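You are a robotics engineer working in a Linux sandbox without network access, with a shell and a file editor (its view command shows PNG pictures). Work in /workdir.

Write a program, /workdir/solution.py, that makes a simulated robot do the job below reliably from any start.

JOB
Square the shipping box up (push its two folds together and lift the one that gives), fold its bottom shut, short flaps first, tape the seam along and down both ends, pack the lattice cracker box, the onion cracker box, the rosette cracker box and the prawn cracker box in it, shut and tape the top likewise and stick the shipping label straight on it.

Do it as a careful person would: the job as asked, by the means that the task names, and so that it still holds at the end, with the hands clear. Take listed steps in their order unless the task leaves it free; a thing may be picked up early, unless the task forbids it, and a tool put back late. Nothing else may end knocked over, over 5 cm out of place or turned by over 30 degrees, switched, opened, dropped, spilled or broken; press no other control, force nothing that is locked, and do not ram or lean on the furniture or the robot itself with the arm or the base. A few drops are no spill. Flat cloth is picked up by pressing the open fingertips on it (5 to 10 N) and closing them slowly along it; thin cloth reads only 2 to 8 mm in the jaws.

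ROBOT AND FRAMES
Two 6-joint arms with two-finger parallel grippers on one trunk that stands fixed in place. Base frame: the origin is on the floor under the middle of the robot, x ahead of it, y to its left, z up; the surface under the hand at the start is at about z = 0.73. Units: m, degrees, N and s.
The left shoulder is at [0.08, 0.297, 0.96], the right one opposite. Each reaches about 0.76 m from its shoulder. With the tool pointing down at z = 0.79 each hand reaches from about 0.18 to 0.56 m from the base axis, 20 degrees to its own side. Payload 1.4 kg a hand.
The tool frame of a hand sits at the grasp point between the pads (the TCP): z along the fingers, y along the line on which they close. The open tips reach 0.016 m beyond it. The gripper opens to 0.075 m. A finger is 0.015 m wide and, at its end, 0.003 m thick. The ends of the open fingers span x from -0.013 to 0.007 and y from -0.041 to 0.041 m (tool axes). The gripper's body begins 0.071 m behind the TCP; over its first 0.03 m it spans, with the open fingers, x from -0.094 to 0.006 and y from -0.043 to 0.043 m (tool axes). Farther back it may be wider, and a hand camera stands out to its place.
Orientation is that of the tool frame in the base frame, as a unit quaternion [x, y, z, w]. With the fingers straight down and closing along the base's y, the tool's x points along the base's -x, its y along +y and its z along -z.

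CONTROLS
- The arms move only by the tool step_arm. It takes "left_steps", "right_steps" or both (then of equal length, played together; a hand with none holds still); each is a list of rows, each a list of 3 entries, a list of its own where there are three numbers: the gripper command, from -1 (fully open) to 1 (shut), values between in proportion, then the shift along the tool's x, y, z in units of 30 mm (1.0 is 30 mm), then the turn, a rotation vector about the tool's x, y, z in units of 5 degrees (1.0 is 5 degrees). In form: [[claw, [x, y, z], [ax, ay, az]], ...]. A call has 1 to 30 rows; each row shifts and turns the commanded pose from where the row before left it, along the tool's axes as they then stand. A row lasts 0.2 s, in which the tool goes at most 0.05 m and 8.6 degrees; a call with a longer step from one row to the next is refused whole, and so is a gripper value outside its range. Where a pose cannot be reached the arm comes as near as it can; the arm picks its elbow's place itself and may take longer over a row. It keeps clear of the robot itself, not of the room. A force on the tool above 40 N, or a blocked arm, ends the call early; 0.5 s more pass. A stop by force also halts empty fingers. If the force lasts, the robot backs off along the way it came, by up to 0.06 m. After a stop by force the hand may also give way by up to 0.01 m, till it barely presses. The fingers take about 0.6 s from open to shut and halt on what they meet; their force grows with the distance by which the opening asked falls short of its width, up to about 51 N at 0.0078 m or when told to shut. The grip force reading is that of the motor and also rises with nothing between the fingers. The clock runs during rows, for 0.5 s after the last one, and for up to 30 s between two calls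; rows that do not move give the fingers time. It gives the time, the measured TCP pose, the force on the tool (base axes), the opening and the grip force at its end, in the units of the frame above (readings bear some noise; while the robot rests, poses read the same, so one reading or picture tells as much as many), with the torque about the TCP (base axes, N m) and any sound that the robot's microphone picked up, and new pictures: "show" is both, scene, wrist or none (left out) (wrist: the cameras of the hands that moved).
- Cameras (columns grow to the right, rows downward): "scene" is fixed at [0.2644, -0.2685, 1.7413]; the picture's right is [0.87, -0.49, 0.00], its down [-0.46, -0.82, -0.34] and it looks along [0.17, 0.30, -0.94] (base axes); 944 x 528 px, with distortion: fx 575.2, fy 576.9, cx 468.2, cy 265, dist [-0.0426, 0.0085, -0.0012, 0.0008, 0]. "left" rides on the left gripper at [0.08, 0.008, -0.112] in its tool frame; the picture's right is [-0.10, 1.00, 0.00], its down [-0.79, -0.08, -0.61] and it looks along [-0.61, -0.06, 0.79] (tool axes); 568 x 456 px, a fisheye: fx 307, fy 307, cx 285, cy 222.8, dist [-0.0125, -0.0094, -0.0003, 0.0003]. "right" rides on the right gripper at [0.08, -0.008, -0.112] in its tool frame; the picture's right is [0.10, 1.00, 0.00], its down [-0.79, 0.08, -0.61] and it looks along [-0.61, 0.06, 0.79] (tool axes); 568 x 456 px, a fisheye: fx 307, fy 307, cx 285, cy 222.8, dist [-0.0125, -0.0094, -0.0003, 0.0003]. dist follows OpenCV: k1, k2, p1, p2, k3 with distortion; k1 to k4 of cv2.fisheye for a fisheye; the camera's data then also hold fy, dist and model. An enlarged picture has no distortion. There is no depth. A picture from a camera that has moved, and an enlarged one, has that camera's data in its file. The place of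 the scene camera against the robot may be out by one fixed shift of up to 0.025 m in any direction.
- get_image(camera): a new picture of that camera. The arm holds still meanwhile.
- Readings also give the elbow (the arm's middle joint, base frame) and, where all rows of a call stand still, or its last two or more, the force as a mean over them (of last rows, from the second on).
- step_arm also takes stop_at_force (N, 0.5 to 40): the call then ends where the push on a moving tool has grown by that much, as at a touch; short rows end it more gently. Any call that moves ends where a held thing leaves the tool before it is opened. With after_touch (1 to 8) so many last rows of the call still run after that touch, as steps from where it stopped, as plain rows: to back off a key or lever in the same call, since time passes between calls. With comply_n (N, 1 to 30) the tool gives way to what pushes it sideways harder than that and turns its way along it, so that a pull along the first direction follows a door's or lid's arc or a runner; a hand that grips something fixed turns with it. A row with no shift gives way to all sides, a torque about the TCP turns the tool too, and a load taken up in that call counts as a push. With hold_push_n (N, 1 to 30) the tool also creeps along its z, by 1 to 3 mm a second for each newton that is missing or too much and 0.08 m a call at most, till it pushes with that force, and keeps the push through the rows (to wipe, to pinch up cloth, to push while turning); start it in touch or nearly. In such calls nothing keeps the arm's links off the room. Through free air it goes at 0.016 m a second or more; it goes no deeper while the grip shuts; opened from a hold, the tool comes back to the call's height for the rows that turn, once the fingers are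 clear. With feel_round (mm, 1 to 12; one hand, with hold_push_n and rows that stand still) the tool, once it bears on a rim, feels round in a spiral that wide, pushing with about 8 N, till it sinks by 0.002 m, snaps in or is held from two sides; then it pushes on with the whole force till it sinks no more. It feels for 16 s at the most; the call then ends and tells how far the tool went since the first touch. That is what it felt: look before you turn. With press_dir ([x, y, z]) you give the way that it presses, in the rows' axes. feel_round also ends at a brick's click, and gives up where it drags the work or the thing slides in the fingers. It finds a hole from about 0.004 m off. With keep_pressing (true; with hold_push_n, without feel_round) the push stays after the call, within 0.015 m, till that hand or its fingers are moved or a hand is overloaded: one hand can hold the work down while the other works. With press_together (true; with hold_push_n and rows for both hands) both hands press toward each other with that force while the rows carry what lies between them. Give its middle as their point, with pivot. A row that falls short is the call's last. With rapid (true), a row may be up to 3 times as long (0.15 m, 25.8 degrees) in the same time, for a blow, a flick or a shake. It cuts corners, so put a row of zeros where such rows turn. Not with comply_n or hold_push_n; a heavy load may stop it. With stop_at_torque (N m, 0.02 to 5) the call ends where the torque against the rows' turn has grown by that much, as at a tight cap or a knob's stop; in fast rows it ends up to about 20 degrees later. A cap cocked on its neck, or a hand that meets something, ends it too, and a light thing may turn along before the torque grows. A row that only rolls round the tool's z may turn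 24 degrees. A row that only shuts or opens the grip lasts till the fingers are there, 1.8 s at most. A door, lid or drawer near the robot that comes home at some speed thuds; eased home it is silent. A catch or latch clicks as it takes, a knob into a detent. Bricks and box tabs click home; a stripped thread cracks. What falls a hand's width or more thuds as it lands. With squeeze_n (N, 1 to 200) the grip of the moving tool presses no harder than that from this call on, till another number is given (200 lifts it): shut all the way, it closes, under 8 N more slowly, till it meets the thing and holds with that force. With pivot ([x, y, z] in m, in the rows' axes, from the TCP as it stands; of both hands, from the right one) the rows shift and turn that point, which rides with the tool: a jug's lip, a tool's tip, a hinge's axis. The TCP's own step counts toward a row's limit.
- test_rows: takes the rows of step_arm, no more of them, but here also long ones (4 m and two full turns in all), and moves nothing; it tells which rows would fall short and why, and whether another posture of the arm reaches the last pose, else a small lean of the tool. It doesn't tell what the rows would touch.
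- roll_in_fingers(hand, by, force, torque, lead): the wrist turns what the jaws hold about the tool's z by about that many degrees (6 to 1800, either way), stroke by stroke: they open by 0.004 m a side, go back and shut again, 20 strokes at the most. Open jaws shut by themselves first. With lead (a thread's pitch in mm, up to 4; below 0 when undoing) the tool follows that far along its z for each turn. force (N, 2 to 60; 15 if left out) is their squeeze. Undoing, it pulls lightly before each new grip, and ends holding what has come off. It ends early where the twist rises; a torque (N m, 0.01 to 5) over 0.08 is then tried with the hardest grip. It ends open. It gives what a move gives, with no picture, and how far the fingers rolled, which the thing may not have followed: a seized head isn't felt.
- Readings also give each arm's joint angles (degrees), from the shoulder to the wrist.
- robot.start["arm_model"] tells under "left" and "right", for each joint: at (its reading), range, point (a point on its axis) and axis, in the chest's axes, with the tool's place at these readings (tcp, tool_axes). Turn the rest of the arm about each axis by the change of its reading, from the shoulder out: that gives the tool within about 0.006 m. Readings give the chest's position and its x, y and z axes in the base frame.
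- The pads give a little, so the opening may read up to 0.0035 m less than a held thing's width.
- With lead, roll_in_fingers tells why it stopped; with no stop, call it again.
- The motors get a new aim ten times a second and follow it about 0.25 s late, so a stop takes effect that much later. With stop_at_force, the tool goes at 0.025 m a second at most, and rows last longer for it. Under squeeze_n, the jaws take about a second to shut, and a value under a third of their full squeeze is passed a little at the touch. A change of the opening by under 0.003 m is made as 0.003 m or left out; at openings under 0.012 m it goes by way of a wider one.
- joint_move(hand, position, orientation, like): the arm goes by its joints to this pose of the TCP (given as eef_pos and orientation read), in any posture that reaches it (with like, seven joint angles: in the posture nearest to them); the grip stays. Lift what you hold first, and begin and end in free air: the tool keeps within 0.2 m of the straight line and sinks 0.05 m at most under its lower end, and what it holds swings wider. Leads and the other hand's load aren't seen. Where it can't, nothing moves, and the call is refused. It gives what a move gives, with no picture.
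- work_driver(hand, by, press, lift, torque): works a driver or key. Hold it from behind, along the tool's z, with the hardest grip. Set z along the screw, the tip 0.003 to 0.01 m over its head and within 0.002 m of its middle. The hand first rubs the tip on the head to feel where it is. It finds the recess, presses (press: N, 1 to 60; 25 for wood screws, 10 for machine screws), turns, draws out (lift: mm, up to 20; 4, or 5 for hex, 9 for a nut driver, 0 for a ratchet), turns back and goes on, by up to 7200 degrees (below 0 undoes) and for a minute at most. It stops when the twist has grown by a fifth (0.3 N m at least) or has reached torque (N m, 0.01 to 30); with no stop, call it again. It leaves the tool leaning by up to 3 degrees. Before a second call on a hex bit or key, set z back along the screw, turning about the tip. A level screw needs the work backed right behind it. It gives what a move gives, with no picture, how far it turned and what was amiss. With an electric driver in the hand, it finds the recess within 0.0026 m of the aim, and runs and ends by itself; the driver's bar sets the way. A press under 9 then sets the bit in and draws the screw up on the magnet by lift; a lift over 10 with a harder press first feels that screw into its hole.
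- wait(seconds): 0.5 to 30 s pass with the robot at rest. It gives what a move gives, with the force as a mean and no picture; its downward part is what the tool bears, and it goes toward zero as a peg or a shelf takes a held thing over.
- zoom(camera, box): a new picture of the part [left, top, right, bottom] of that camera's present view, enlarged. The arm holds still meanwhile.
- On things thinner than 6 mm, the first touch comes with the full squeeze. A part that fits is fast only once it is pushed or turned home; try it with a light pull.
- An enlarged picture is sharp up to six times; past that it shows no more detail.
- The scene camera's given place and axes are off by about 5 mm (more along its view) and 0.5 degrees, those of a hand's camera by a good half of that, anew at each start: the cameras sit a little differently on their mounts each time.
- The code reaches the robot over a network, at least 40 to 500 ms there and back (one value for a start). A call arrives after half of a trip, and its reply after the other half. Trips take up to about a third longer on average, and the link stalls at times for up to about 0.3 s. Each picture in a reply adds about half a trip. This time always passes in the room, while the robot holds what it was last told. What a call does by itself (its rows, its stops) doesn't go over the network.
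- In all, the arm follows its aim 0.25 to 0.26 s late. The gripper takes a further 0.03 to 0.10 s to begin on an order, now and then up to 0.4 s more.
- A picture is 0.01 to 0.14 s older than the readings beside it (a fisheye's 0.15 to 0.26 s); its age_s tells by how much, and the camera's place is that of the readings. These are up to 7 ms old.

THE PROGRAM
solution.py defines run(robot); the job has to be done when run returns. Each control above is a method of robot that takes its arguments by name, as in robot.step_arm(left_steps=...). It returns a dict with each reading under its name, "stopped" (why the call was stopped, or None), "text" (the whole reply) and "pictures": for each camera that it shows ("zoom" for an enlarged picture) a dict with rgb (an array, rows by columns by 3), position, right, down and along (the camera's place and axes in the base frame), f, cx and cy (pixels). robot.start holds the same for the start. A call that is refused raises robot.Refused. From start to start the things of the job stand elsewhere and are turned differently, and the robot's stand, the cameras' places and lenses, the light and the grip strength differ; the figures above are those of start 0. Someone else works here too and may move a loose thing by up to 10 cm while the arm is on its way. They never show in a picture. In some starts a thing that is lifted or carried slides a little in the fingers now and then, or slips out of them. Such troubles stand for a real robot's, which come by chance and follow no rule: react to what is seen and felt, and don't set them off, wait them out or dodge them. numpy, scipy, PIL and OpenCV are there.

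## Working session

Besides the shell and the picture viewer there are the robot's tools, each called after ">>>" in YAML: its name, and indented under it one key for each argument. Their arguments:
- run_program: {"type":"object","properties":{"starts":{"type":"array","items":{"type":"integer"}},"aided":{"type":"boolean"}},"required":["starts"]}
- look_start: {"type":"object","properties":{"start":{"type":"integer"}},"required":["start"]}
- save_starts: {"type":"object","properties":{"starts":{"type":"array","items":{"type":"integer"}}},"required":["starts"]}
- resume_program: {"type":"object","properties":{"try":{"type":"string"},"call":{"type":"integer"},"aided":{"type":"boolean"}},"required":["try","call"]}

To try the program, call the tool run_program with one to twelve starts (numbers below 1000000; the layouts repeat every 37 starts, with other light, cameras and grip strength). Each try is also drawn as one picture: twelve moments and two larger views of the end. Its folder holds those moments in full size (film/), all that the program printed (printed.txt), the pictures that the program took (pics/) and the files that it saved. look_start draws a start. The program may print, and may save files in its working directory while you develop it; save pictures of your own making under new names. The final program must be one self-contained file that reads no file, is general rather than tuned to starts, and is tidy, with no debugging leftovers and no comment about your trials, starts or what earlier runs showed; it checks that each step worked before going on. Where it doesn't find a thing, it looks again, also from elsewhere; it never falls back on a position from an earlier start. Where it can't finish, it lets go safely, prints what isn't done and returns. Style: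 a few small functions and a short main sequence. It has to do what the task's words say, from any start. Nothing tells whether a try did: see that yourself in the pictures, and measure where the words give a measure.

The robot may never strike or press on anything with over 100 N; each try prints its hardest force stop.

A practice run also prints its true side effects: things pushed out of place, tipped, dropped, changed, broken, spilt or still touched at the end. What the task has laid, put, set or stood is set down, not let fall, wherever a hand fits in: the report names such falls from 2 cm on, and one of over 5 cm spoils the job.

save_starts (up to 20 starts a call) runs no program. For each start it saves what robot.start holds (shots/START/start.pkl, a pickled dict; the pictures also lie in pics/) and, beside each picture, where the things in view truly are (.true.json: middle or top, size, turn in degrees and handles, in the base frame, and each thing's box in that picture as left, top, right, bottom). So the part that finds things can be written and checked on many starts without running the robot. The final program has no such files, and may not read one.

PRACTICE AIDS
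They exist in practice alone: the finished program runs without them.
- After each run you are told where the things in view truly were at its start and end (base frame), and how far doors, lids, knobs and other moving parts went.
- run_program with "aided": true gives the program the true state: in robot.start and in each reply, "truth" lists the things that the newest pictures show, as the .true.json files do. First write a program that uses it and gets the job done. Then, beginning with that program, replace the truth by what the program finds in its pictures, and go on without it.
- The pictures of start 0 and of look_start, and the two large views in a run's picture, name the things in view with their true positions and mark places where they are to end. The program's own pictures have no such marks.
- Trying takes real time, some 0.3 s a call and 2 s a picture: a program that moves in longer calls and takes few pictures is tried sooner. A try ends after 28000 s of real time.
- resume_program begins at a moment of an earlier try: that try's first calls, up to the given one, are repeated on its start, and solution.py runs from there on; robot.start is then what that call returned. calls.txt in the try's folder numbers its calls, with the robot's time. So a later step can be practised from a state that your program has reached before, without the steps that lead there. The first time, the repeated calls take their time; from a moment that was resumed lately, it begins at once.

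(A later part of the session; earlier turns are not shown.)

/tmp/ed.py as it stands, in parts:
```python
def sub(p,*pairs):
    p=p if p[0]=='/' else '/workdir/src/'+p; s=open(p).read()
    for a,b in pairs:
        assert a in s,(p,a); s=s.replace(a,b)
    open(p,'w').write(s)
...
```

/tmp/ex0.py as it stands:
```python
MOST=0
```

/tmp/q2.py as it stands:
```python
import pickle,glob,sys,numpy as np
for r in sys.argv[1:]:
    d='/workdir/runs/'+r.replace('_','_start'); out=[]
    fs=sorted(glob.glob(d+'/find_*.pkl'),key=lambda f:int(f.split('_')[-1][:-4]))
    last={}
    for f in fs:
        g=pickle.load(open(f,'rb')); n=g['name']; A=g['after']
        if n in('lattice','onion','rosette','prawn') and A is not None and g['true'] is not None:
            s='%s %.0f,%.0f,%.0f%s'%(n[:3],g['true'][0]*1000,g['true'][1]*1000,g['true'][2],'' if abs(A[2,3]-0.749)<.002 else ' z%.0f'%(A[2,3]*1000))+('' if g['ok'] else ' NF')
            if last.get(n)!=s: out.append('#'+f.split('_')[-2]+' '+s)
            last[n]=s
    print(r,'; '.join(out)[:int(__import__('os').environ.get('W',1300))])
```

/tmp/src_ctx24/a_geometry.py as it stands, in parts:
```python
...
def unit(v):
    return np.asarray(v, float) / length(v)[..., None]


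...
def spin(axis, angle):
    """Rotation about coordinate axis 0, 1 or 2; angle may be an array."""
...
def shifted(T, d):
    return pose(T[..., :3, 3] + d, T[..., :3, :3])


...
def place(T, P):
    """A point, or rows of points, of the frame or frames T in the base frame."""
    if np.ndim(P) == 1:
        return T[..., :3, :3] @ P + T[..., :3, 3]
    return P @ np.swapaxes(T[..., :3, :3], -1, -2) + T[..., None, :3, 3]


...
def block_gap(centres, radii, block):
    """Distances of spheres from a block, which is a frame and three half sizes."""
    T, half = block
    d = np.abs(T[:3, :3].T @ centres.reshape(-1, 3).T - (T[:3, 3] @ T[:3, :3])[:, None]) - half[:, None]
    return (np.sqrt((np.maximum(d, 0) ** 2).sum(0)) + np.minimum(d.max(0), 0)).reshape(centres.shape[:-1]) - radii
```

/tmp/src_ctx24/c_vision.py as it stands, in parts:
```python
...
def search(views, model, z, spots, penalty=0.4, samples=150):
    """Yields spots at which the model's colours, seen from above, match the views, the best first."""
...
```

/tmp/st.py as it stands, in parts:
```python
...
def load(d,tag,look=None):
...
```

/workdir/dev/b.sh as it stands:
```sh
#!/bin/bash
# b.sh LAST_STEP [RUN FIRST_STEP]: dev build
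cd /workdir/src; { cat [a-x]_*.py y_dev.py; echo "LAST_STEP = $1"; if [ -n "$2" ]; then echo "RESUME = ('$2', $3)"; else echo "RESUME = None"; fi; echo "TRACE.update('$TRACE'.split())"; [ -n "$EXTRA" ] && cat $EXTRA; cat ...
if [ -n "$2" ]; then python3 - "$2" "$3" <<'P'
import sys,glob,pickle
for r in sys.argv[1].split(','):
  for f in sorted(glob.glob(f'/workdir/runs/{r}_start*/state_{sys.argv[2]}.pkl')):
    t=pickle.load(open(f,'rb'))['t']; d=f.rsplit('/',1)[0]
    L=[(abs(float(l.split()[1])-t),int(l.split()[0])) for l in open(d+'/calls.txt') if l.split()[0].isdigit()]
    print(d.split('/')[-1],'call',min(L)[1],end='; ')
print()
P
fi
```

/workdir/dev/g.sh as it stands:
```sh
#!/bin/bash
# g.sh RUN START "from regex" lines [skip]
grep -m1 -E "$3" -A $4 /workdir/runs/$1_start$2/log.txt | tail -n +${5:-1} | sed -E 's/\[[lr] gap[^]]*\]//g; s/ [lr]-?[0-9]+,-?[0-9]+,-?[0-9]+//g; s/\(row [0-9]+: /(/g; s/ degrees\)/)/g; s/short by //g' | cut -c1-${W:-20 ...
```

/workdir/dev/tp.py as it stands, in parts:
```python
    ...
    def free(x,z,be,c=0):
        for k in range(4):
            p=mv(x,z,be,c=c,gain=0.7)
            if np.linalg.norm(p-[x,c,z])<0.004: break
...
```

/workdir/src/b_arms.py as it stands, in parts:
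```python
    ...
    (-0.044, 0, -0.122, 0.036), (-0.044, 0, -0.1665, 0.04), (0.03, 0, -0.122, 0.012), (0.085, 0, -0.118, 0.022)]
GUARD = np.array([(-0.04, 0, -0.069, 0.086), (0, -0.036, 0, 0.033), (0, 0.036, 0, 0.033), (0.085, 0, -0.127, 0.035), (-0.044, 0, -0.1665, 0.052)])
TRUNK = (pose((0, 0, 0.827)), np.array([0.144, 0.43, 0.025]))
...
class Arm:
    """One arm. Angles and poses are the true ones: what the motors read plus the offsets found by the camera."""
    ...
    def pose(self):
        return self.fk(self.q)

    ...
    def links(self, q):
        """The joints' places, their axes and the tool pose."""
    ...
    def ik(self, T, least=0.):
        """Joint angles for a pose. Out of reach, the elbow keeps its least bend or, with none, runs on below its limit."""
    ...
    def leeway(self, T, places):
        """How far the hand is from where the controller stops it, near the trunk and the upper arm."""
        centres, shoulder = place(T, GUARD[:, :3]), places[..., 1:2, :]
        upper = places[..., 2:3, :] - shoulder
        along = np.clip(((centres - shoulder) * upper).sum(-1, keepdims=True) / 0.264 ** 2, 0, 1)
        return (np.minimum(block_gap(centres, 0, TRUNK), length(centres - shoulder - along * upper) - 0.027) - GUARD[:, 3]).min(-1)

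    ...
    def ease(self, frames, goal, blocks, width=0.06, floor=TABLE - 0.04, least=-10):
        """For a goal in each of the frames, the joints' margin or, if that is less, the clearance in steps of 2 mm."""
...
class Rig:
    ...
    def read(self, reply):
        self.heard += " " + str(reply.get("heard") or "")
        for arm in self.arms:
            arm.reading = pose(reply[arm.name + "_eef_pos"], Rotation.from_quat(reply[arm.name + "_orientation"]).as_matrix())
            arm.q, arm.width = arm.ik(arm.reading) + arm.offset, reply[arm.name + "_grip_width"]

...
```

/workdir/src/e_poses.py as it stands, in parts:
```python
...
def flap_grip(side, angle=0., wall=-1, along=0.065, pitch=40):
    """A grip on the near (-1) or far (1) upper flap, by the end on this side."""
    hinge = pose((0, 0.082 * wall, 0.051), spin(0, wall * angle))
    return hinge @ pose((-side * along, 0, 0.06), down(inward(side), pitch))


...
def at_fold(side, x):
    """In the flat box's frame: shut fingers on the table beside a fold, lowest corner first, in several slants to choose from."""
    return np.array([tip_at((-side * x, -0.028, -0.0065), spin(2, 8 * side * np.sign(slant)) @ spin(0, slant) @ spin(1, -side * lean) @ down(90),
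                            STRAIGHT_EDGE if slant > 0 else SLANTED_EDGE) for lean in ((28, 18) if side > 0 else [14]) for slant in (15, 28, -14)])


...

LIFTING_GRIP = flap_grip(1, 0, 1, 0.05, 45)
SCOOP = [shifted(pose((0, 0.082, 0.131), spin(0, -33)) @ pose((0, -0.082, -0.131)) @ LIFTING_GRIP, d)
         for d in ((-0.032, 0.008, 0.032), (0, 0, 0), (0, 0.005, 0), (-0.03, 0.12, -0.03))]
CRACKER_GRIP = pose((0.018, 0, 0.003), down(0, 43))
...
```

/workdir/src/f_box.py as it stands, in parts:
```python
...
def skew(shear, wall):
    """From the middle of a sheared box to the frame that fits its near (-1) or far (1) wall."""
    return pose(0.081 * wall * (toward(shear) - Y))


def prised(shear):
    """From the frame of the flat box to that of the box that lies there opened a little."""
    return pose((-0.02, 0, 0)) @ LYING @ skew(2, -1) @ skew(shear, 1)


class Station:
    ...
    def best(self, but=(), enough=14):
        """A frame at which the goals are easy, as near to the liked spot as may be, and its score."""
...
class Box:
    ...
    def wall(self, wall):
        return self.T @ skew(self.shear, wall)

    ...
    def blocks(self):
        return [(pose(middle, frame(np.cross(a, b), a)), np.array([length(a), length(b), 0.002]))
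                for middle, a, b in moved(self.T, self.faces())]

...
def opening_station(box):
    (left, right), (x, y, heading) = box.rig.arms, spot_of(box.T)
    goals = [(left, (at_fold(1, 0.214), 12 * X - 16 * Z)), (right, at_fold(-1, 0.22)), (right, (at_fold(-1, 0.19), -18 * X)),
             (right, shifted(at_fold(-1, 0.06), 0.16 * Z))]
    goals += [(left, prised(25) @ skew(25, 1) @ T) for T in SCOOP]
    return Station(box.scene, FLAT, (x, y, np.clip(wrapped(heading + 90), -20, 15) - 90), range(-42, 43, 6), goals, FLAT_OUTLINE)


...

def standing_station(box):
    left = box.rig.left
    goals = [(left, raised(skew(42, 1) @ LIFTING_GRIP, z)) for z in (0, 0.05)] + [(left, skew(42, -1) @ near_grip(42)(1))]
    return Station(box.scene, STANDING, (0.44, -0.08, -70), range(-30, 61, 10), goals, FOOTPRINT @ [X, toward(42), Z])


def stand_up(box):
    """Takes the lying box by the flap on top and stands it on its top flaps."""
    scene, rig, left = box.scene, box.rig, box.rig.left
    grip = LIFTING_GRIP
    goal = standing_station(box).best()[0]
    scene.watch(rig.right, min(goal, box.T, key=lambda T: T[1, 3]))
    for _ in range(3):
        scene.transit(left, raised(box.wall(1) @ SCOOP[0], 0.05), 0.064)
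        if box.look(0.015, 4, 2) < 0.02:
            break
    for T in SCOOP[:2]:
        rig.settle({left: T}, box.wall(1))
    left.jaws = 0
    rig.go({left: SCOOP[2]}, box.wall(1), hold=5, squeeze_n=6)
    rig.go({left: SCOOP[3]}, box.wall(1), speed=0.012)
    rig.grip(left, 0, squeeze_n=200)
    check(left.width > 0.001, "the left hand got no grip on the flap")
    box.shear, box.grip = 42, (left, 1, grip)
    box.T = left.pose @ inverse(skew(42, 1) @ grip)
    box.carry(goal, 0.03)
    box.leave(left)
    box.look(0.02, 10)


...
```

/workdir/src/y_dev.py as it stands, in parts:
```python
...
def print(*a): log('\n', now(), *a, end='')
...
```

>>> run_program:
  starts: [8]
  aided: true

```text
start 8: the program ran to its end; ended at 57 s after 162 calls; force stops 0; side effects: none; picture: runs/141_start8/film.png
truly, at the start (base frame, m): shipping box middle [0.487, -0.112, 0.732], turned -61.0 degrees; lattice cracker box middle [0.383, 0.096, 0.749], turned -2.0 degrees; shipping box inside top [0.448, -0.134, 0.813], turned -61.0 degrees; onion cracker box middle [0.408, 0.229, 0.749], turned -55.0 degrees; rosette cracker box middle [0.49, 0.093, 0.749], turned -77.0 degrees; prawn cracker box middle [0.517, 0.21, 0.749], turned 75.0 degrees; shipping label middle [0.617, 0.159, 0.805], turned -91.0 degrees; shipping box left bottom flap middle [0.396, -0.128, 0.738], turned to 0.0 degrees (shut 90.0, open 0.0); shipping box front bottom flap middle [0.407, -0.156, 0.732], turned to 0.0 degrees (shut 90.0, open 0.0); shipping box left wall middle [0.472, -0.086, 0.738], turned to 2.0 degrees (shut 90.0, open 0.0); shipping box left top flap middle [0.549, -0.044, 0.738], turned to 0.0 degrees (shut 90.0, open 0.0); shipping box back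 bottom flap middle [0.483, -0.296, 0.741], turned to 0.0 degrees (shut 90.0, open 0.0); shipping box front top flap middle [0.567, -0.068, 0.732], turned to 0.0 degrees (shut 90.0, open 0.0); label feeder middle [0.643, 0.159, 0.767], turned -91.0 degrees; shipping box back wall middle [0.564, -0.252, 0.741], turned to 178.0 degrees (shut 90.0, open 0.0); shipping box back top flap middle [0.644, -0.209, 0.741], turned to 0.0 degrees (shut 90.0, open 0.0)
truly, at the end (base frame, m): shipping box middle [0.487, -0.112, 0.732], turned -61.0 degrees; lattice cracker box middle [0.383, 0.096, 0.749], turned -2.0 degrees; shipping box inside top [0.448, -0.134, 0.813], turned -61.0 degrees; onion cracker box middle [0.408, 0.229, 0.749], turned -55.0 degrees; rosette cracker box middle [0.49, 0.093, 0.749], turned -77.0 degrees; prawn cracker box middle [0.517, 0.21, 0.749], turned 75.0 degrees; shipping label middle [0.617, 0.159, 0.805], turned -91.0 degrees; shipping box left wall middle [0.472, -0.086, 0.738], turned to 2.0 degrees (shut 90.0, open 0.0); shipping box left bottom flap middle [0.396, -0.128, 0.738], turned to 0.0 degrees (shut 90.0, open 0.0); shipping box front bottom flap middle [0.407, -0.156, 0.732], turned to 0.0 degrees (shut 90.0, open 0.0); shipping box left top flap middle [0.549, -0.044, 0.738], turned to 0.0 degrees (shut 90.0, open 0.0); shipping box front top flap middle [0.567, -0.068, 0.732], turned to 0.0 degrees (shut 90.0, open 0.0); shipping box back wall middle [0.564, -0.252, 0.741], turned to 178.0 degrees (shut 90.0, open 0.0); shipping box back bottom flap middle [0.483, -0.296, 0.741], turned to 0.0 degrees (shut 90.0, open 0.0); shipping box back top flap middle [0.644, -0.209, 0.741], turned to 0.0 degrees (shut 90.0, open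 0.0); label feeder middle [0.643, 0.159, 0.767], turned -91.0 degrees
truly, parts that move: shipping box left bottom flap turns from 90 (shut) to 0 (open) degrees: 0 at the start, 0 to 0 on the way, 0 at the end; shipping box front bottom flap turns from 90 (shut) to 0 (open) degrees: 0 at the start, 0 to 0 on the way, 0 at the end; shipping box left wall turns from 90 (shut) to 0 (open) degrees: 2 at the start, 2 to 2 on the way, 2 at the end; shipping box left top flap turns from 90 (shut) to 0 (open) degrees: 0 at the start, 0 to 0 on the way, 0 at the end; shipping box back bottom flap turns from 90 (shut) to 0 (open) degrees: 0 at the start, 0 to 0 on the way, 0 at the end; shipping box front top flap turns from 90 (shut) to 0 (open) degrees: 0 at the start, 0 to 0 on the way, 0 at the end; shipping box back wall turns from 90 (shut) to 0 (open) degrees: 178 at the start, 178 to 178 on the way, 178 at the end; shipping box back top flap turns from 90 (shut) to 0 (open) degrees: 0 at the start, 0 to 0 on the way, 0 at the end
```

```bash
cd /workdir; cat > /tmp/g3.py <<'E'
exec(open('/tmp/h2.py').read())
import re
np.set_printoptions(precision=3,suppress=True,linewidth=200)
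P=pickle.load(open('/workdir/runs/141_start8/probe.pkl','rb')); a=Arm('left',1)
print(P[0][1][:400])
rows=[]
for way,text in P:
    m=re.search(r"[Rr]ow (\d+)[^\n]*?body[^\n]*?short by ([0-9.]+)",text)
    if m:
        k=int(m.group(1)); T=shifted(way[k],(float(m.group(2)),0,0)); links=a.links(a.ik(T)); c=place(T,GUARD[:,:3])
        rows.append((1000*a.leeway(T,links[0]),k,*(1000*(block_gap(c,0,TRUNK)-GUARD[:,3])).round(),*T[:3,3],*links[0][4],*a.ik(T).round()))
R=np.array(rows); print(len(R),len(P)); R=R[R[:,0].argsort()]
for r in R[::7]: print(r)
E
python3 /tmp/g3.py
```

```text
left hand would fall short: row 21, 22, 23 (row 21: the arm would meet the robot's body; short by 0.003 m and 0.0 degrees; no clear posture reaches the last pose from here; it does with the tool turned by [14.0, 1.0, -6.0] degrees about the base axes)Traceback (most recent call last):
  File "/tmp/g3.py", line 10, in <module>
    k=int(m.group(1)); T=shifted(way[k],(float(m.group(2)),0,0)); links=a.links(a.ik(T)); c=place(T,GUARD[:,:3])
                                 ~~~^^^
IndexError: index 23 is out of bounds for axis 0 with size 23
```

```bash
cd /workdir; sed -i 's/k=int(m.group(1));/k=int(m.group(1))-1;/' /tmp/g3.py; python3 /tmp/g3.py
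```

```text
left hand would fall short: row 21, 22, 23 (row 21: the arm would meet the robot's body; short by 0.003 m and 0.0 degrees; no clear posture reaches the last pose from here; it does with the tool turned by [14.0, 1.0, -6.0] degrees about the base axes)
158 160
[ -8.558  21.     -9.     32.     78.    123.     53.      0.225  -0.211   0.875   0.185  -0.062   0.949  71.     34.    124.    -47.     73.    -69.   ]
[ -5.714  21.     -6.     27.     69.    142.     65.      0.218  -0.069   0.874   0.21    0.086   0.949  55.     16.    154.    -53.     47.    -82.   ]
[ -3.439  19.     -3.     36.     75.    149.     65.      0.227  -0.146   0.869   0.217   0.009   0.944  62.     27.    137.    -50.     53.    -78.   ]
[  2.049  18.      2.     63.    105.    139.     51.      0.258  -0.026   0.863   0.201   0.119   0.938  52.     18.    162.    -67.     61.    -74.   ]
[  6.514  17.      7.     75.    116.    138.     48.      0.27   -0.221   0.86    0.2    -0.083   0.935  70.     40.    118.    -48.     83.    -66.   ]
[  7.413  15.      7.     67.     90.    186.     69.      0.255  -0.096   0.811   0.26    0.059   0.885  50.     38.    140.    -55.     38.    -90.   ]
[  8.155  15.      8.     96.    132.    141.     27.      0.291  -0.2     0.822   0.204  -0.075   0.903  69.     44.    119.    -50.     89.    -66.   ]
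[  8.683  16.      9.     88.    112.    175.     43.      0.274  -0.163   0.794   0.237  -0.016   0.875  61.     46.    128.    -58.     62.    -78.   ]
[  9.222  15.      9.     80.    105.    180.     53.      0.267  -0.026   0.799   0.247   0.128   0.874  43.     39.    154.    -71.     40.    -88.   ]
[  9.502  15.     10.     97.    130.    151.     26.      0.289  -0.18    0.807   0.213  -0.049   0.888  66.     45.    124.    -56.     82.    -69.   ]
[  9.698  16.     10.     76.    105.    178.     64.      0.267  -0.088   0.834   0.242   0.062   0.915  53.     30.    145.    -54.     51.    -85.   ]
[ 10.038  15.     10.     90.    121.    165.     37.      0.281  -0.178   0.805   0.228  -0.032   0.879  63.     47.    126.    -62.     70.    -70.   ]
[ 10.376  15.     10.     97.    132.    149.     30.      0.291  -0.012   0.817   0.211   0.118   0.899  50.     33.    159.    -78.     69.    -75.   ]
[ 10.64   15.     11.    100.    128.    158.     26.      0.288  -0.111   0.79    0.219   0.024   0.871  60.     44.    139.    -69.     73.    -73.   ]
[ 10.95   15.     11.     92.    127.    159.     35.      0.286  -0.191   0.815   0.222  -0.049   0.89   65.     46.    123.    -59.     76.    -68.   ]
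[ 11.116  15.     11.     92.    127.    159.     36.      0.286   0.017   0.819   0.222   0.158   0.894  41.     35.    164.    -85.     54.    -78.   ]
[ 11.754  16.     12.     91.    126.    159.     41.      0.285  -0.158   0.827   0.222  -0.016   0.902  63.     40.    131.    -61.     73.    -69.   ]
[ 12.495  16.     12.     93.    132.    134.     44.      0.288  -0.028   0.851   0.197   0.093   0.932  56.     21.    158.    -66.     79.    -70.   ]
[ 13.433  15.     13.     86.    118.    171.     58.      0.279  -0.178   0.836   0.233  -0.033   0.917  63.     38.    126.    -49.     67.    -76.   ]
[ 14.182  15.     14.     65.     96.    181.     81.      0.256  -0.127   0.854   0.253   0.029   0.928  55.     30.    136.    -48.     45.    -84.   ]
[ 14.961  15.     15.     85.    117.    173.     62.      0.278  -0.056   0.842   0.234   0.09    0.923  50.     25.    151.    -59.     55.    -82.   ]
[ 15.793  15.     16.     81.    116.    168.     67.      0.274   0.008   0.855   0.228   0.153   0.936  41.     14.    162.    -55.     48.    -88.   ]
[ 16.717  15.     17.     88.    122.    168.     62.      0.281  -0.138   0.847   0.229   0.004   0.928  60.     32.    135.    -52.     67.    -76.   ]
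```

```bash
cd /workdir; cat > /tmp/g4.py <<'E'
exec(open('/tmp/h2.py').read())
import re
from scipy.optimize import least_squares
np.set_printoptions(precision=3,suppress=True,linewidth=200)
data=[];free=[]
for f,a in (('141',Arm('left',1)),('104',Arm('right',-1))):
  for way,text in pickle.load(open(f'/workdir/runs/{f}_start8/probe.pkl','rb')):
    m=re.search(r"[Rr]ow (\d+): the arm would meet the robot's body; short by ([0-9.]+)",text)
    if m:
        k=int(m.group(1))-1
        if k<8: continue
        d=unit(way[k-1][:3,3]-way[k][:3,3]); T=shifted(way[k],float(m.group(2))*d); links=a.links(a.ik(T)); c=place(T,GUARD[:,:3])
        g=block_gap(c,0,TRUNK)-GUARD[:,3]
        if g[0]-a.leeway(T,links[0])<0.012: data.append((f,T))
        free.append(T)
T=np.array([d[1] for d in data]); new=np.array([d[0]=='141' for d in data]); F=np.array(free)
def lee(S,T): return (block_gap(place(T,S[:,:3]),0,TRUNK)-S[:,3]).min(-1)
print(len(T),new.sum()); e=lee(GUARD,T); print('old',np.percentile(1000*e[new],[0,10,50,90,100]),np.percentile(1000*e[~new],[0,10,50,90,100]))
rng=np.random.default_rng(0); best=[]
for kind in (1,2):
  for i in range(14):
    def S(x): return np.vstack([[x[0],0,x[1],x[2]],[x[3],x[4],x[5],x[6]]]+([[x[3],-x[4],x[5],x[6]]] if kind==2 else [])+list(GUARD[1:]))
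    x0=np.r_[-0.04,-0.069,0.08,-0.06,0.02,-0.07,0.05]+rng.normal(size=7)*0.02
    r=least_squares(lambda x:1000*np.r_[lee(S(x),T),np.minimum(lee(S(x),F),0)],x0,loss='soft_l1',f_scale=3,x_scale=0.01); e=lee(S(r.x),T)
    best.append((r.cost,kind,r.x,np.percentile(1000*e[new],[0,10,50,90,100]),np.percentile(1000*e[~new],[0,10,50,90,100])))
for b in sorted(best,key=lambda b:b[0])[:14:2]: print(*b)
E
python3 /tmp/g4.py
```

```text
292 158
old [-8.558 -2.98  10.15  15.045 35.053] [-30.748 -16.683  -1.842   8.935  13.538]
4962.375237738293 2 [-0.046 -0.064  0.077 -0.093  0.059 -0.066  0.022] [-2.485 -1.093  0.175  1.865 25.56 ] [-19.977  -9.781   2.312  12.313  23.174]
5028.7918910122435 2 [-0.054 -0.076  0.081 -0.096  0.063 -0.064  0.018] [-2.618 -1.058  0.187  1.535 26.13 ] [-17.804 -10.127   2.574  12.385  24.499]
5482.716125049272 2 [-0.049  0.064 -0.024 -0.072  0.029 -0.071  0.055] [-4.256 -2.121  0.03   4.751 24.777] [-16.881  -8.339   3.414  16.435  32.049]
5503.725207923814 2 [-0.174  0.006 -0.025 -0.072 -0.029 -0.072  0.054] [-4.311 -2.048  0.029  4.719 24.722] [-16.881  -8.339   3.531  16.573  32.049]
5727.77398447925 1 [-0.057 -0.076  0.082 -0.044  0.019 -0.066  0.07 ] [-4.507 -1.92   0.996  9.453 23.575] [-20.176 -10.003   0.257  10.408  21.061]
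5729.917748724094 1 [-0.057 -0.076  0.082 -0.045  0.018 -0.067  0.071] [-4.546 -1.991  1.008  9.416 23.544] [-20.11   -9.836   0.386  10.425  20.828]
5847.964148206549 1 [-0.057 -0.074  0.082 -0.076  0.064 -0.061  0.024] [-4.116 -2.021  0.869  9.247 24.054] [-21.485  -9.142   0.644  12.267  25.85 ]
```

```bash
cd /workdir; cp -r src /tmp/src_ctx25; cat > /tmp/e.py <<'E'
exec(open('/tmp/ed.py').read())
sub('b_arms.py',("GUARD = np.array([(-0.04, 0, -0.069, 0.086), (0, -0.036, 0, 0.033), (0, 0.036, 0, 0.033), (0.085, 0, -0.127, 0.035), (-0.044, 0, -0.1665, 0.052)])",
"GUARD = np.array([(-0.04, 0, -0.069, 0.086), (0.085, 0, -0.127, 0.035), (-0.044, 0, -0.1665, 0.052)] + [\n    sphere for s in (-1, 1) for sphere in ((0, 0.036 * s, 0, 0.033), (-0.093, 0.059 * s, -0.066, 0.022))])"))
sub('e_poses.py',("""LIFTING_GRIP = flap_grip(1, 0, 1, 0.05, 45)
SCOOP = [shifted(pose((0, 0.082, 0.131), spin(0, -33)) @ pose((0, -0.082, -0.131)) @ LIFTING_GRIP, d)
         for d in ((-0.032, 0.008, 0.032), (0, 0, 0), (0, 0.005, 0), (-0.03, 0.12, -0.03))]""",
"""LIFTING_GRIPS = np.array([flap_grip(1, 0, 1, 0.05, 45), flap_grip(1, 0, 1, 0.072, 52)])
SCOOP = np.array([shifted(pose((0, 0.082, 0.131), spin(0, -33)) @ pose((0, -0.082, -0.131)) @ LIFTING_GRIPS, d)
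                  for d in ((-0.032, 0.008, 0.032), (0, 0, 0), (0, 0.005, 0), (-0.03, 0.12, -0.03))])"""))
sub('f_box.py',("""(right, shifted(at_fold(-1, 0.06), 0.16 * Z))]
    goals += [(left, prised(25) @ skew(25, 1) @ T) for T in SCOOP]
""","""(right, shifted(at_fold(-1, 0.06), 0.16 * Z)), (left, prised(25) @ skew(25, 1) @ SCOOP)]
"""),("def standing_station(box):","def standing_station(box, grip=LIFTING_GRIPS[0]):"),("skew(42, 1) @ LIFTING_GRIP, z)","skew(42, 1) @ grip, z)"),
("""    grip = LIFTING_GRIP
    goal = standing_station(box).best()[0]
""","""    choice = np.minimum(left.ease(box.wall(1), SCOOP, scene.blocks("box")).min(0), 15).argmax()
    grip, scoop = LIFTING_GRIPS[choice], SCOOP[:, choice]
    goal = standing_station(box, grip).best()[0]
"""),("box.wall(1) @ SCOOP[0]","box.wall(1) @ scoop[0]"),("in SCOOP[:2]","in scoop[:2]"),("SCOOP[2]","scoop[2]"),("SCOOP[3]","scoop[3]"))
E
python3 /tmp/e.py; grep -n "LIFTING_GRIP\|SCOOP" src/*.py | cut -c1-150; cat /tmp/k8.py | head -30; python3 /tmp/k10.py 139_154 139_179 139_171 139_184 139_169 139_157 139_170 139_176 139_182 139_166
```

```text
src/e_poses.py:114:LIFTING_GRIPS = np.array([flap_grip(1, 0, 1, 0.05, 45), flap_grip(1, 0, 1, 0.072, 52)])
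src/e_poses.py:115:SCOOP = np.array([shifted(pose((0, 0.082, 0.131), spin(0, -33)) @ pose((0, -0.082, -0.131)) @ LIFTING_GRIPS, d)
src/f_box.py:274:             (right, shifted(at_fold(-1, 0.06), 0.16 * Z)), (left, prised(25) @ skew(25, 1) @ SCOOP)]
src/f_box.py:329:def standing_station(box, grip=LIFTING_GRIPS[0]):
src/f_box.py:338:    choice = np.minimum(left.ease(box.wall(1), SCOOP, scene.blocks("box")).min(0), 15).argmax()
src/f_box.py:339:    grip, scoop = LIFTING_GRIPS[choice], SCOOP[:, choice]
exec(open('/tmp/k3.py').read().split("if __name__")[0])
sq=np.array([(-1,-1,0),(1,-1,0),(1,1,0),(-1,1,0)])
def parts(st,T,but):
    bl=st.scene.blocks("box",*but); out=['room %.0f'%st.scene.room(T[None],st.outline,("box",)+but)[0]]
    for arm,g in st.goals:
        e=arm.ease(T[None,None,None],g,bl,0.04,least=-30).min(1).max(1)[0]; f=arm.ease(T[None,None,None],g,[],0.04,least=-30).min(1).max(1)[0]; P,F=goal_in(T[None,None,None],g); m=arm.margin(P).min(1).max(1)[0]
        out.append('%s%.0f/%.0f/%.0f'%(arm.name[0],e,f,m))
    return ' '.join(out)
def mkbox(n):
    s=mk(n); return Box(s,s.at.pop('flat')@LYING,2)
if __name__=='__main__':
  ims=[]
  for n in map(int,sys.argv[1:]):
    b=mkbox(n); st=opening_station(b); T,sc=st.best(LOOSE); print(n,spot_of(T),'%.0f'%sc,parts(st,T,LOOSE))
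    ims.append(plan(b.scene,str(n),[place(T,sq*[0.19,0.13,0])]))
  tile(ims,4,300)
139_154 table [  0.361  -0.377 -44.226] label [  0.565  -0.111 -39.068] flat [   0.258   -0.276 -163.495]
   op [   0.38    -0.032 -126.5  ] 3 room 3 l12/15/42 r3/3/25 r3/3/30 r36/36/36 l4/4/8
   tu [  0.368  -0.196 -27.   ] 10 room 10 l15/18/18 l13/13/13 r12/12/12 r12/12/17
   tT [  0.408  -0.176 -40.   ] 4 room 4 l14/14/18 l33/33/33 r45/45/45 r29/29/47 l39/39/39 l19/19/41 l8/8/33 r5/21/23 r5/21/23 r37/37/36 r10/10/10 r4/4/9 r6/6/5 l9/9/9 r28/54/54
139_179 table [  0.349  -0.309 -45.229] label [  0.549  -0.095 -39.742] flat [   0.26    -0.252 -131.041]
   op [   0.368   -0.016 -122.   ] 0 room 2 l15/15/49 r3/3/28 r5/5/33 r37/37/37 l0/0/3
   tu [  0.356  -0.196 -27.   ] 8 room 12 l11/18/18 l13/13/13 r12/15/15 r8/8/21
   tT [  0.368  -0.128 -41.5  ] -4 room 2 l7/7/8 l27/27/27 r32/32/42 r27/27/37 l47/47/49 l20/20/52 l15/15/28 r-3/30/32 r-3/30/32 r32/32/32 r20/20/20 r4/4/22 r14/14/14 l-4/-4/-3 r26/47/47
139_171 table [  0.411  -0.393 -46.378] label [  0.621  -0.129 -46.264] flat [   0.294   -0.268 -136.597]
   op [   0.372   -0.288 -123.5  ] 5 room 7 l5/5/25 r9/9/50 r8/8/52 r40/40/44 l5/5/30
   tT [  0.428  -0.172 -46.   ] 9 room 14 l16/16/16 l34/34/34 r50/50/50 r27/27/49 l37/37/37 l18/18/40 l10/10/24 r9/27/28 r9/27/28 r40/40/41 r19/19/19 r9/9/16 r14/14/14 l10/10/10 r35/53/53
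139_184 table [  0.415  -0.309 -44.351] label [  0.668  -0.012 -41.384] flat [   0.271   -0.224 -146.888]
   op [   0.392   -0.04  -122.   ] 9 room 10 l15/15/44 r10/10/34 r9/9/38 r43/43/43 l9/9/9
   tu [  0.448   0.    -16.5  ] 6 room 6 l12/12/12 l7/7/7 r13/23/23 r6/21/21
   tT [  0.416  -0.032 -19.   ] -4 room 23 l9/9/14 l18/18/24 r42/46/46 r26/26/47 l45/45/54 l22/22/54 l14/14/40 r-3/23/25 r-3/23/25 r37/37/36 r17/17/17 r6/6/12 r16/16/14 l-4/-4/-4 r41/41/41
139_169 table [  0.423  -0.389 -45.905] label [  0.688  -0.103 -55.326] flat [   0.351   -0.315 -133.952]
   tT [  0.464  -0.088 -28.   ] 8 room 10 l20/20/20 l36/36/36 r44/44/44 r26/26/45 l44/44/44 l20/20/46 l11/11/34 r8/25/26 r20/22/23 r38/38/38 r18/18/18 r8/8/14 r17/17/16 l9/9/9 r39/39/39
139_157 table [  0.507  -0.298 -43.172] label [  0.722  -0.031 -31.392] flat [   0.444   -0.235 -106.613]
   tT [  0.452  -0.136 -34.   ] 9 room 47 l18/18/18 l34/34/34 r43/43/43 r27/27/51 l39/39/39 l19/19/41 l9/9/33 r12/23/25 r12/23/25 r37/37/37 r13/13/13 r11/11/10 r11/11/10 l9/9/9 r46/46/46
139_170 table [  0.499  -0.31  -44.717] label [  0.699  -0.083 -47.88 ] flat [   0.398   -0.201 -109.729]
   tT [  0.476  -0.136 -40.   ] 9 room 23 l16/16/16 l33/33/33 r45/45/45 r25/25/49 l37/37/37 l17/17/40 l10/10/28 r12/27/28 r12/27/28 r43/43/42 r22/22/22 r14/14/18 r20/20/19 l9/9/9 r42/42/42
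139_176 table [  0.494  -0.384 -45.614] label [  0.72   -0.141 -11.182] flat [   0.395   -0.272 -157.952]
   pa [  0.44   -0.088 -66.   ] 6 room 6 r8/8/8 r8/8/8 l6/6/6 l19/19/19 l14/14/14 l23/23/23 l18/18/18
   tT [  0.476  -0.136 -40.   ] 9 room 24 l16/16/16 l33/33/33 r47/47/47 r25/25/49 l37/37/37 l17/17/40 l10/10/27 r26/27/28 r27/27/28 r43/43/42 r22/22/22 r12/12/17 r20/20/19 l9/9/9 r43/43/43
139_182 table [  0.503  -0.384 -45.522] label [  0.743  -0.119 -48.623] flat [   0.411   -0.277 -152.343]
   pa [  0.452  -0.076 -63.   ] 4 room 4 r5/5/5 r4/4/4 l6/6/6 l19/19/19 l14/14/14 l22/22/22 l18/18/18
139_166 table [  0.498  -0.299 -43.391] label [ 0.706 -0.049 -6.236] flat [   0.353   -0.202 -103.401]
   tT [  0.464  -0.112 -28.   ] 7 room 22 l18/18/18 l33/33/33 r42/42/42 r27/27/45 l40/40/40 l20/20/42 l8/8/34 r7/20/21 r7/20/21 r32/32/32 r14/14/14 r8/8/8 r13/13/12 l8/8/8 r41/41/41
```

```bash
cd /workdir; EXTRA=/tmp/ex0.py dev/b.sh 3 139 2 | head -12; W=330 dev/g.sh 139 171 "^== 5" 16; W=260 dev/g.sh 139 169 "^== 7" 34
```

```text
139_start154 call 412; 139_start157 call 119; 139_start166 call 122; 139_start169 call 145; 139_start170 call 184; 139_start171 call 281; 139_start176 call 214; 139_start179 call 544; 139_start182 call 168; 139_start184 call 216; 
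== 51 recover #256 t=462
 #265 locate (0.379,-0.282,-123) mv6 3[-1,2,-1,2] 97/34/21/23/35/97/96/15/9/97/55/12/5 T2[0,-0,0,0] e-13,-12,2/-2 
== 101 unfold #268 t=476 spot (0.396,-0.304,-113) -3
 #273 prise (0.379,-0.277,-123) mv5 2[-1,2,-1,2] 94 T2[0,-0,0,0] e-14,-7,-0/-2 
 #284 prise (0.383,-0.256,-128) mv36 23[0,2,-1,0] 46/87 T23[0,-0,0,0] e-10,-8,1/-2 
== 2 stand_up #284 t=514 spot (0.380,-0.160,-50) 14
 #289 stand_up (0.381,-0.258,-127) mv3 24[-0,2,-1,0] 78 T23[0,-0,0,0] e-11,-10,2/-2 
 #304 stand_up (0.390,-0.169,-50) mv13 39[-2,0,-1,2] 87 T38[0,-0,0,1] e-8,-9,-0/-1 
== 3 fold_short_flaps #304 t=550
 #308 take (0.390,-0.170,-50) mv1 39[-1,0,-0,0] 92 T38[0,-0,0,1] e-9,-10,-0/-2  spot (0.344,-0.136,-99) 9
 #321 fold_shor (0.304,-0.194,-101) mv1 38[0,-1,-2,1] 83 T38[0,-0,-0,1] e-7,-7,-2/-2 
 #333 square (0.331,-0.175,-100) mv10 61[-1,-1,-4,-1] 83 T62[0,0,-1,1] e-8,-7,-0/-2 
 #345 look (0.345,-0.140,-99) mv3 89[-2,36,-1,1] 88/38 T88[0,40,-0,1] e-9,-7,-1/-1 
 #355 look (0.339,-0.151,-100) mv15 85[-2,153,-2,-1] 86/87 T85[0,150,-0,-1] e-8,-7,-1/-1 
 #359 take (0.339,-0.151,-100) mv0 86[-3,89,-1,-2] 83 T85[0,150,-1,-1] e-9,-8,-1/-1 
 #374 look (0.340,-0.163,-99) mv7 91[30,90,-3,-3] 72/55 T92[32,91,-1,-2] e-8,-8,-1/-1 
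 #382 look (0.344,-0.155,-101) mv7 88[93,91,-4,-2] 80/54 T88[94,91,-1,-2] e-7,-7,-0/-2 
== 7 pack #455 t=734
 #455 take l lat 8 lat 11,-10/-1; w54 True
 #470 stow (0.373,-0.114,-79) mv4 88[1,2,-0,6] 78 T88[1,1,6,-1] e0,-7,4/-180 
 #482 take l oni 7 oni 12,-6/-1; w54 True
 #496 stow (0.382,-0.113,-78) mv9 88[1,2,0,6] 80 T88[-1,1,6,-1] e-1,-6,4/-179 
 #508 take l ros 7 ros 12,-8/-1; w54 True
 #521 stow (0.363,-0.121,-79) mv20 88[1,2,-0,5] 88 T88[-2,1,6,-1] e1,-5,4/-179 
 #524 stow (0.363,-0.122,-79) mv1 88[1,2,-1,4] 80 T88[-2,1,6,-1] e0,-6,4/-179 
 #534 take l pra 5 pra 12,-5/-1; w75 False
 #539 take l pra 8 pra 11,-5/-1; w54 True
 #553 stow (0.372,-0.119,-79) mv10 88[0,2,-0,4] 86 T88[-1,1,4,-1] e0,-4,4/-179 
 #568 pack (0.359,-0.121,-80) mv13 88[-1,2,-1,5] 83 T88[-2,1,4,-1] e7,-3,4/179 
== 8 fold_short_flaps #568 t=911
 #572 take (0.358,-0.123,-80) mv3 88[-2,0,-2,5] 69 T88[-2,1,4,-1] e6,-6,4/179  spot (0.452,-0.076,-85) 22
 #583 fold_shor (0.447,-0.080,-86) mv5 87[-1,0,-4,4] 80 T88[-2,1,4,-1] e6,-6,4/180 
 #596 look (0.451,-0.085,-86) mv11 86[24,-2,-2,4] 83/45 T88[-2,3,4,-2] e5,-8,4/179  STOP 600 in row 2 (left hand): the force on the tool passed its limit a   STOP 601 in row 9 (left hand): the force on the tool passed its limit a  
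 #605 back_off (0.457,-0.089,-87) mv17 88[2,-4,-3,4] 85 T88[-1,1,4,-3] e5,-5,4/179  JUMPl moved 1 0 1.8s
 #619 look (0.457,-0.099,-87) mv13 86[23,-4,-3,4] 71/47 T88[-1,3,4,-3] e4,-8,4/180  STOP 624 in row 2 (left hand): the force on the tool passed its limit a  
 #628 back_off (0.457,-0.095,-88) mv9 88[2,-3,-3,4] 84 T88[-1,1,4,-3] e5,-4,4/179  JUMPl moved 1 0 1.8s
 #642 look (0.458,-0.104,-89) mv10 87[25,-4,-3,4] 84/39 T88[-1,3,4,-3] e5,-8,4/179  STOP 647 in row 2 (left hand): the force on the tool passed its limit a  
 #651 back_off (0.461,-0.105,-90) mv12 89[2,-3,-3,4] 86 T88[-1,1,4,-3] e5,-5,4/178 
 #651 Trouble: a short flap would not stay down fold_short_flaps fold_short_flap check
== 58 recover #651 t=996 JUMPl moved 1 0 0.8s JUMPr moved 0 0 0.8s
 #662 locate (0.461,-0.105,-88) mv1 87[0,-2,2,4] 91/92/52/46/36 T88[-1,1,4,-1] e6,-5,4/180 
 #665 locate (0.461,-0.106,-89) mv1 87[0,1,-0,5] 92/91/82/86/50/74/72/48/71/67/54 T88[-1,1,4,-1] e5,-6,4/180 
== 108 fold_short_flaps #665 t=1011
 #669 take (0.460,-0.106,-89) mv1 87[0,-0,-2,4] 85 T88[-1,1,4,-1] e4,-6,4/179  spot (0.452,-0.076,-85) 22
 #681 fold_shor (0.457,-0.082,-86) mv5 86[-0,1,-5,5] 79 T88[-1,1,4,-2] e6,-7,4/179 
 #694 look (0.457,-0.087,-87) mv10 86[25,-1,-3,4] 78/42 T88[-1,3,4,-2] e5,-8,4/179  STOP 699 in row 2 (left hand): the force on the tool passed its limit a  
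 #703 back_off (0.459,-0.087,-88) mv11 89[2,-2,-3,4] 80 T88[-1,1,4,-2] e5,-4,4/178  JUMPl moved 1 0 1.8s
 #717 look (0.462,-0.100,-89) mv14 86[24,-4,-2,4] 79/43 T88[-1,3,4,-2] e4,-8,4/179  STOP 722 in row 2 (left hand): the force on the tool passed its limit a  
 #726 back_off (0.463,-0.096,-89) mv11 89[2,-3,-3,4] 78 T88[-1,1,4,-2] e5,-4,4/178  JUMPl moved 1 0 1.8s
 #740 look (0.463,-0.104,-88) mv10 86[24,-4,-3,4] 83/43 T88[-1,3,4,-2] e4,-9,4/180  STOP 745 in row 2 (left hand): the force on the tool passed its limit a  
 #749 back_off (0.467,-0.107,-91) mv14 88[2,-4,-3,4] 81 T88[-1,2,4,-3] e5,-4,4/179 
 #749 Trouble: a short flap would not stay down fold_short_flaps fold_short_flap check
```

>>> resume_program:
  try: "139_start154"
  call: 412
  aided: true

```text
start 154: the program ran to its end; ended at 815 s after 78 calls; force stops 0; side effects: order carton front bottom is still touched; picture: runs/142_start154/film.png
truly, at the start (base frame, m): lattice cracker box middle [0.333, 0.018, 0.749], turned -116.0 degrees; shipping box inside top [0.32, -0.213, 0.813], turned -164.0 degrees; onion cracker box middle [0.468, 0.074, 0.749], turned -124.0 degrees; rosette cracker box middle [0.457, -0.051, 0.749], turned -135.0 degrees; prawn cracker box middle [0.656, -0.026, 0.749], turned 165.0 degrees; shipping label middle [0.562, -0.119, 0.805], turned -130.0 degrees; shipping box left wall middle [0.361, -0.247, 0.738], turned to 2.0 degrees (shut 90.0, open 0.0); shipping box left bottom flap middle [0.338, -0.163, 0.738], turned to 0.0 degrees (shut 90.0, open 0.0); shipping box front bottom flap middle [0.308, -0.168, 0.732], turned to 0.0 degrees (shut 90.0, open 0.0); shipping box left top flap middle [0.385, -0.332, 0.738], turned to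 0.0 degrees (shut 90.0, open 0.0); shipping box front top flap middle [0.357, -0.344, 0.732], turned to 0.0 degrees (shut 90.0, open 0.0); shipping box back wall middle [0.178, -0.299, 0.741], turned to 178.0 degrees (shut 90.0, open 0.0); shipping box back bottom flap middle [0.154, -0.211, 0.741], turned to 0.0 degrees (shut 90.0, open 0.0); shipping box back top flap middle [0.203, -0.387, 0.741], turned to 0.0 degrees (shut 90.0, open 0.0); shipping box right bottom flap middle [0.126, -0.223, 0.735], turned to -0.0 degrees (shut 90.0, open 0.0); label feeder middle [0.582, -0.136, 0.767], turned -130.0 degrees
truly, at the end (base frame, m): shipping box middle [0.295, -0.04, 0.863], turned -92.0 degrees; lattice cracker box middle [0.559, 0.195, 0.749], turned -35.0 degrees; shipping box inside top [0.376, -0.044, 0.909], turned -92.0 degrees; onion cracker box middle [0.548, 0.042, 0.749], turned -124.0 degrees; rosette cracker box middle [0.473, 0.173, 0.749], turned -155.0 degrees; prawn cracker box middle [0.658, -0.024, 0.749], turned 163.0 degrees; shipping label middle [0.591, -0.099, 0.805], turned -138.0 degrees; shipping box front bottom flap middle [0.289, -0.041, 0.954], turned to -5.8 degrees (shut 90.0, open 0.0); shipping box left bottom flap middle [0.379, 0.062, 0.953], turned to -1.2 degrees (shut 90.0, open 0.0); shipping box back bottom flap middle [0.457, -0.061, 0.957], turned to -1.4 degrees (shut 90.0, open 0.0); shipping box left wall middle [0.381, 0.062, 0.866], turned to 85.1 degrees (shut 90.0, open 0.0); shipping box right bottom flap middle [0.374, -0.142, 0.874], turned to 150.4 degrees (shut 90.0, open 0.0); shipping box right wall middle [0.372, -0.162, 0.863], turned to 85.1 degrees (shut 90.0, open 0.0); shipping box front top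 flap middle [0.296, -0.039, 0.772], turned to -0.1 degrees (shut 90.0, open 0.0); shipping box back wall middle [0.457, -0.06, 0.866], turned to 94.9 degrees (shut 90.0, open 0.0); shipping box left top flap middle [0.382, 0.062, 0.778], turned to 0.9 degrees (shut 90.0, open 0.0)
truly, parts that move: shipping box left wall turns from 90 (shut) to 0 (open) degrees: 2 at the start, 2 to 108.2 on the way, 85.1 at the end; shipping box left bottom flap turns from 90 (shut) to 0 (open) degrees: 0 at the start, -1.3 to 0.7 on the way, -1.2 at the end; shipping box front bottom flap turns from 90 (shut) to 0 (open) degrees: 0 at the start, -7.9 to 3.6 on the way, -5.8 at the end; shipping box left top flap turns from 90 (shut) to 0 (open) degrees: 0 at the start, -0.3 to 1.2 on the way, 0.9 at the end; shipping box front top flap turns from 90 (shut) to 0 (open) degrees: 0 at the start, -1.2 to 1.7 on the way, -0.1 at the end; shipping box back wall turns from 90 (shut) to 0 (open) degrees: 178 at the start, 71.8 to 178 on the way, 94.9 at the end; shipping box back bottom flap turns from 90 (shut) to 0 (open) degrees: 0 at the start, -4.8 to 2 on the way, -1.4 at the end; shipping box back top flap turns from 90 (shut) to 0 (open) degrees: 0 at the start, -0.3 to 0.4 on the way, 0.1 at the end
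```

```bash
cd /workdir; W=250 dev/g.sh 142 154 "^== 2" 16;  W=330 dev/g.sh 139 171 "^== 5 " 16; cat src/j_pack.py; python3 /tmp/q2.py 139_169
```

```text
== 2 stand_up #0 t=706 spot (0.404,-0.100,-70) 15 JUMPr moved 1 1 0.9s
 #7 stand_up (0.380,-0.246,-130) mv3 23[0,-1,-3,-0] 82 T21[1,0,0,1] e2,4,2/1 
 #22 stand_up (0.409,-0.115,-71) mv16 35[-3,1,2,-4] 77 T35[0,-0,0,1] e-1,4,-0/1 
== 3 fold_short_flaps #22 t=745
 #26 take (0.409,-0.114,-72) mv1 36[-4,2,4,-5] 81 T35[0,-0,0,1] e-0,5,-0/-0  spot (0.392,-0.040,-92) 15
 #40 fold_shor (0.349,-0.100,-94) mv9 37[-1,3,-7,-5] 62 T35[-1,-0,-4,1] e4,5,-3/-1 
 #52 square (0.373,-0.081,-94) mv14 62[-1,3,-6,-5] 62 T59[-1,1,-3,1] e3,3,-5/-1 
 #62 look (0.389,-0.039,-93) mv6 90[-2,29,-5,0] 44/20/25/20 T87[-1,34,-4,1] e4,4,-3/-1 
 #75 look (0.378,-0.048,-92) mv8 86[-3,148,-5,-1] 49/69 T85[-1,151,-6,-1] e3,3,-3/0 
 #78 take (0.378,-0.048,-92) mv0 86[-3,90,-5,-1] 31/1 T85[-1,150,-6,-1] e2,2,-3/0 FAILED
 #78 Trouble: the box is not where it should be fold_short_flaps take look
== 53 recover #78 t=815
== 5 tape_seam #451 t=730
 #451 take r gun 3 gun -17,-5/-1; w22 True inhand 7 2,-0,-1 89 inhand 7 2,-0,-1 93 85,10y-55 102,34y-39 125,-57 125,-47R 125,-34R 124,-12R 139,-6 141,21 97,12y-7R 67,13R 43,13 40,13R 14,14 13,14 7,13y7 7,13y10 7,13y10 8,14y-8 9,13y-10 9,14y-10 12,13y15 12,13y17 12,13y19 16,13y-15 15,14y-18 15,14y-18
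 #504 Trouble: the tape does not run tape_seam along_seam lay
== 55 recover #504 t=805 <snap>
 #508 put gun (0.015,-0.499,-39) inhand 6 2,-1,-2 93 gun -15,-3/-2;
 #525 locate (0.365,-0.167,-55) mv3 92[89,90,90,89] 85/8/16/11/34/8/11/17/36/9/26/21/40 T92[90,90,90,90] e-7,-9,-0/-2 
 #528 locate (0.365,-0.167,-55) mv0 91[90,91,86,86] 83/34/36/41/46/42/46/54/47/58/83 T92[90,90,90,90] e-7,-10,-0/-2 
== 104 fold_long_flaps #528 t=849 spot (0.368,-0.160,-46) 12
 #537 fold_long (0.364,-0.166,-54) mv2 92[90,90,92,87] 86/62 T92[90,90,90,90] e-8,-9,-0/-2 
== 105 tape_seam #537 t=875
 #537 take r gun 5 gun -16,-6/-1; w22 True
 #549 put gun (0.000,-0.675,-20) inhand 0 -11,0,-0 81 gun -21,-7/-1;
 #559 take r gun 8 gun -17,-6/-2; w22 True inhand 6 8,-0,-2 93 inhand 5 8,-0,-3 91 82,10y-57 101,36y-39 127,-56R 127,-36R 127,-12 127,-11 126,-2y12 125,-1y12 126,-1y13 128,-8 128,-11y-9 128,-10y-10 127,-11y13 126,-9y17 126,-9y17 128,-6y-14 129,-7y-17 128,-7y-18
 #600 Trouble: the tape does not run tape_seam up_right_end lay
== 155 recover #600 t=971


# ---------------------------------------------------------------- packing

SLOTS = ((1, -0.027), (-1, -0.027), (1, 0.011), (-1, 0.011))


def packing_station(box):
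    left, right = box.rig.arms
    goals = [(right, flap_grip(-1)), (right, raised(flap_grip(-1), 0.03)), (left, in_box(0.045, 0, 0.178))]
    goals += [(left, in_box(0.058, 0.045 * side, z, 9 * side)) for side in (1, -1) for z in (-0.027, 0.08)]
    return Station(box.scene, UPRIGHT, (0.44, -0.02, -80), range(-14, 36, 7), goals)


def when_packing(box, but=LOOSE):
    """The scene as it will be with the box standing ready for the cracker boxes."""
    scene = copy.copy(box.scene)
    scene.at = dict(scene.at)
    Box(scene, packing_station(box).best(but)[0], 90)
    return scene


def stranded(scene):
    """The cracker boxes that are left when the left hand has taken all that it can, one after the other."""
    for name in CRACKERS * 3:
        if name in scene.at and handiness(scene, name, [scene.rig.left]) > 2:
            del scene.at[name]
    return [name for name in CRACKERS if name in scene.at]


def stow(box, name, side, z):
    """Lets the cracker box in the left hand down along a long wall at the right end; returns whether it got there."""
    scene, rig, left = box.scene, box.rig, box.rig.left

    def go(x, y, height, lean=0, tries=1, **options):
        rig.settle({left: in_box(x, side * y, height, side * lean)}, box.T, tries, **options)

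    for _ in range(3):
        scene.transit(left, box.T @ in_box(0.045, 0, 0.178), speed=0.025)
        if not still_held(scene, left, name):
            return False
        if box.look(0.015, 1, 3) < 0.02:
            break
    go(0.045, 0, 0.135, tries=2)
    go(0.058, 0, 0.13, tries=2, tolerance=0.003)
    go(0.058, 0.02, z + 0.075, 8, learn=0.3)
    go(0.058, 0.046, z + 0.05, 10, 2, slack=0.025)
    go(0.058, 0.044, z + 0.012, 8, 2, slack=0.025)
    go(0.058, 0.042, z - 0.003, 6, learn=0.3, speed=0.007)
    left.carry(None)
    rig.grip(left, 0.063)
    rig.go({left: [in_box(0.058, 0.04 * side, z + 0.04, 8 * side), in_box(0.055, 0.02 * side, 0.09), in_box(0.05, 0, 0.175)]}, box.T, speed=0.02)
    return True


def pack(box):
    scene, left = box.scene, box.rig.left
    for _ in range(20):
        waiting = [name for name in CRACKERS if name not in box.packed]
        if not waiting:
            scene.watch(left, box.T)
            return box.look(0.015, 1, 3)
        grip, score, name = max(((*readiness(scene, name), name) for name in waiting), key=lambda choice: choice[1])
        if score < 1:
            clear_away(scene, max(waiting, key=lambda name: handiness(scene, name, box.rig.arms) - scene.misses[name]))
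        elif take(scene, left, name, grip) and stow(box, name, *SLOTS[len(box.packed)]):
            box.packed.append(name)
    raise Trouble("the %s cracker box could not be packed" % waiting[0])
139_169 #55 lat 465,17,-119; #55 oni 590,174,155; #55 ros 506,-100,-50; #55 pra 600,-2,-158; #72 lat 560,90,-58; #89 ros 662,110,-29; #109 pra 462,83,-151; #487 oni 586,176,152; #539 pra 462,106,-168
```

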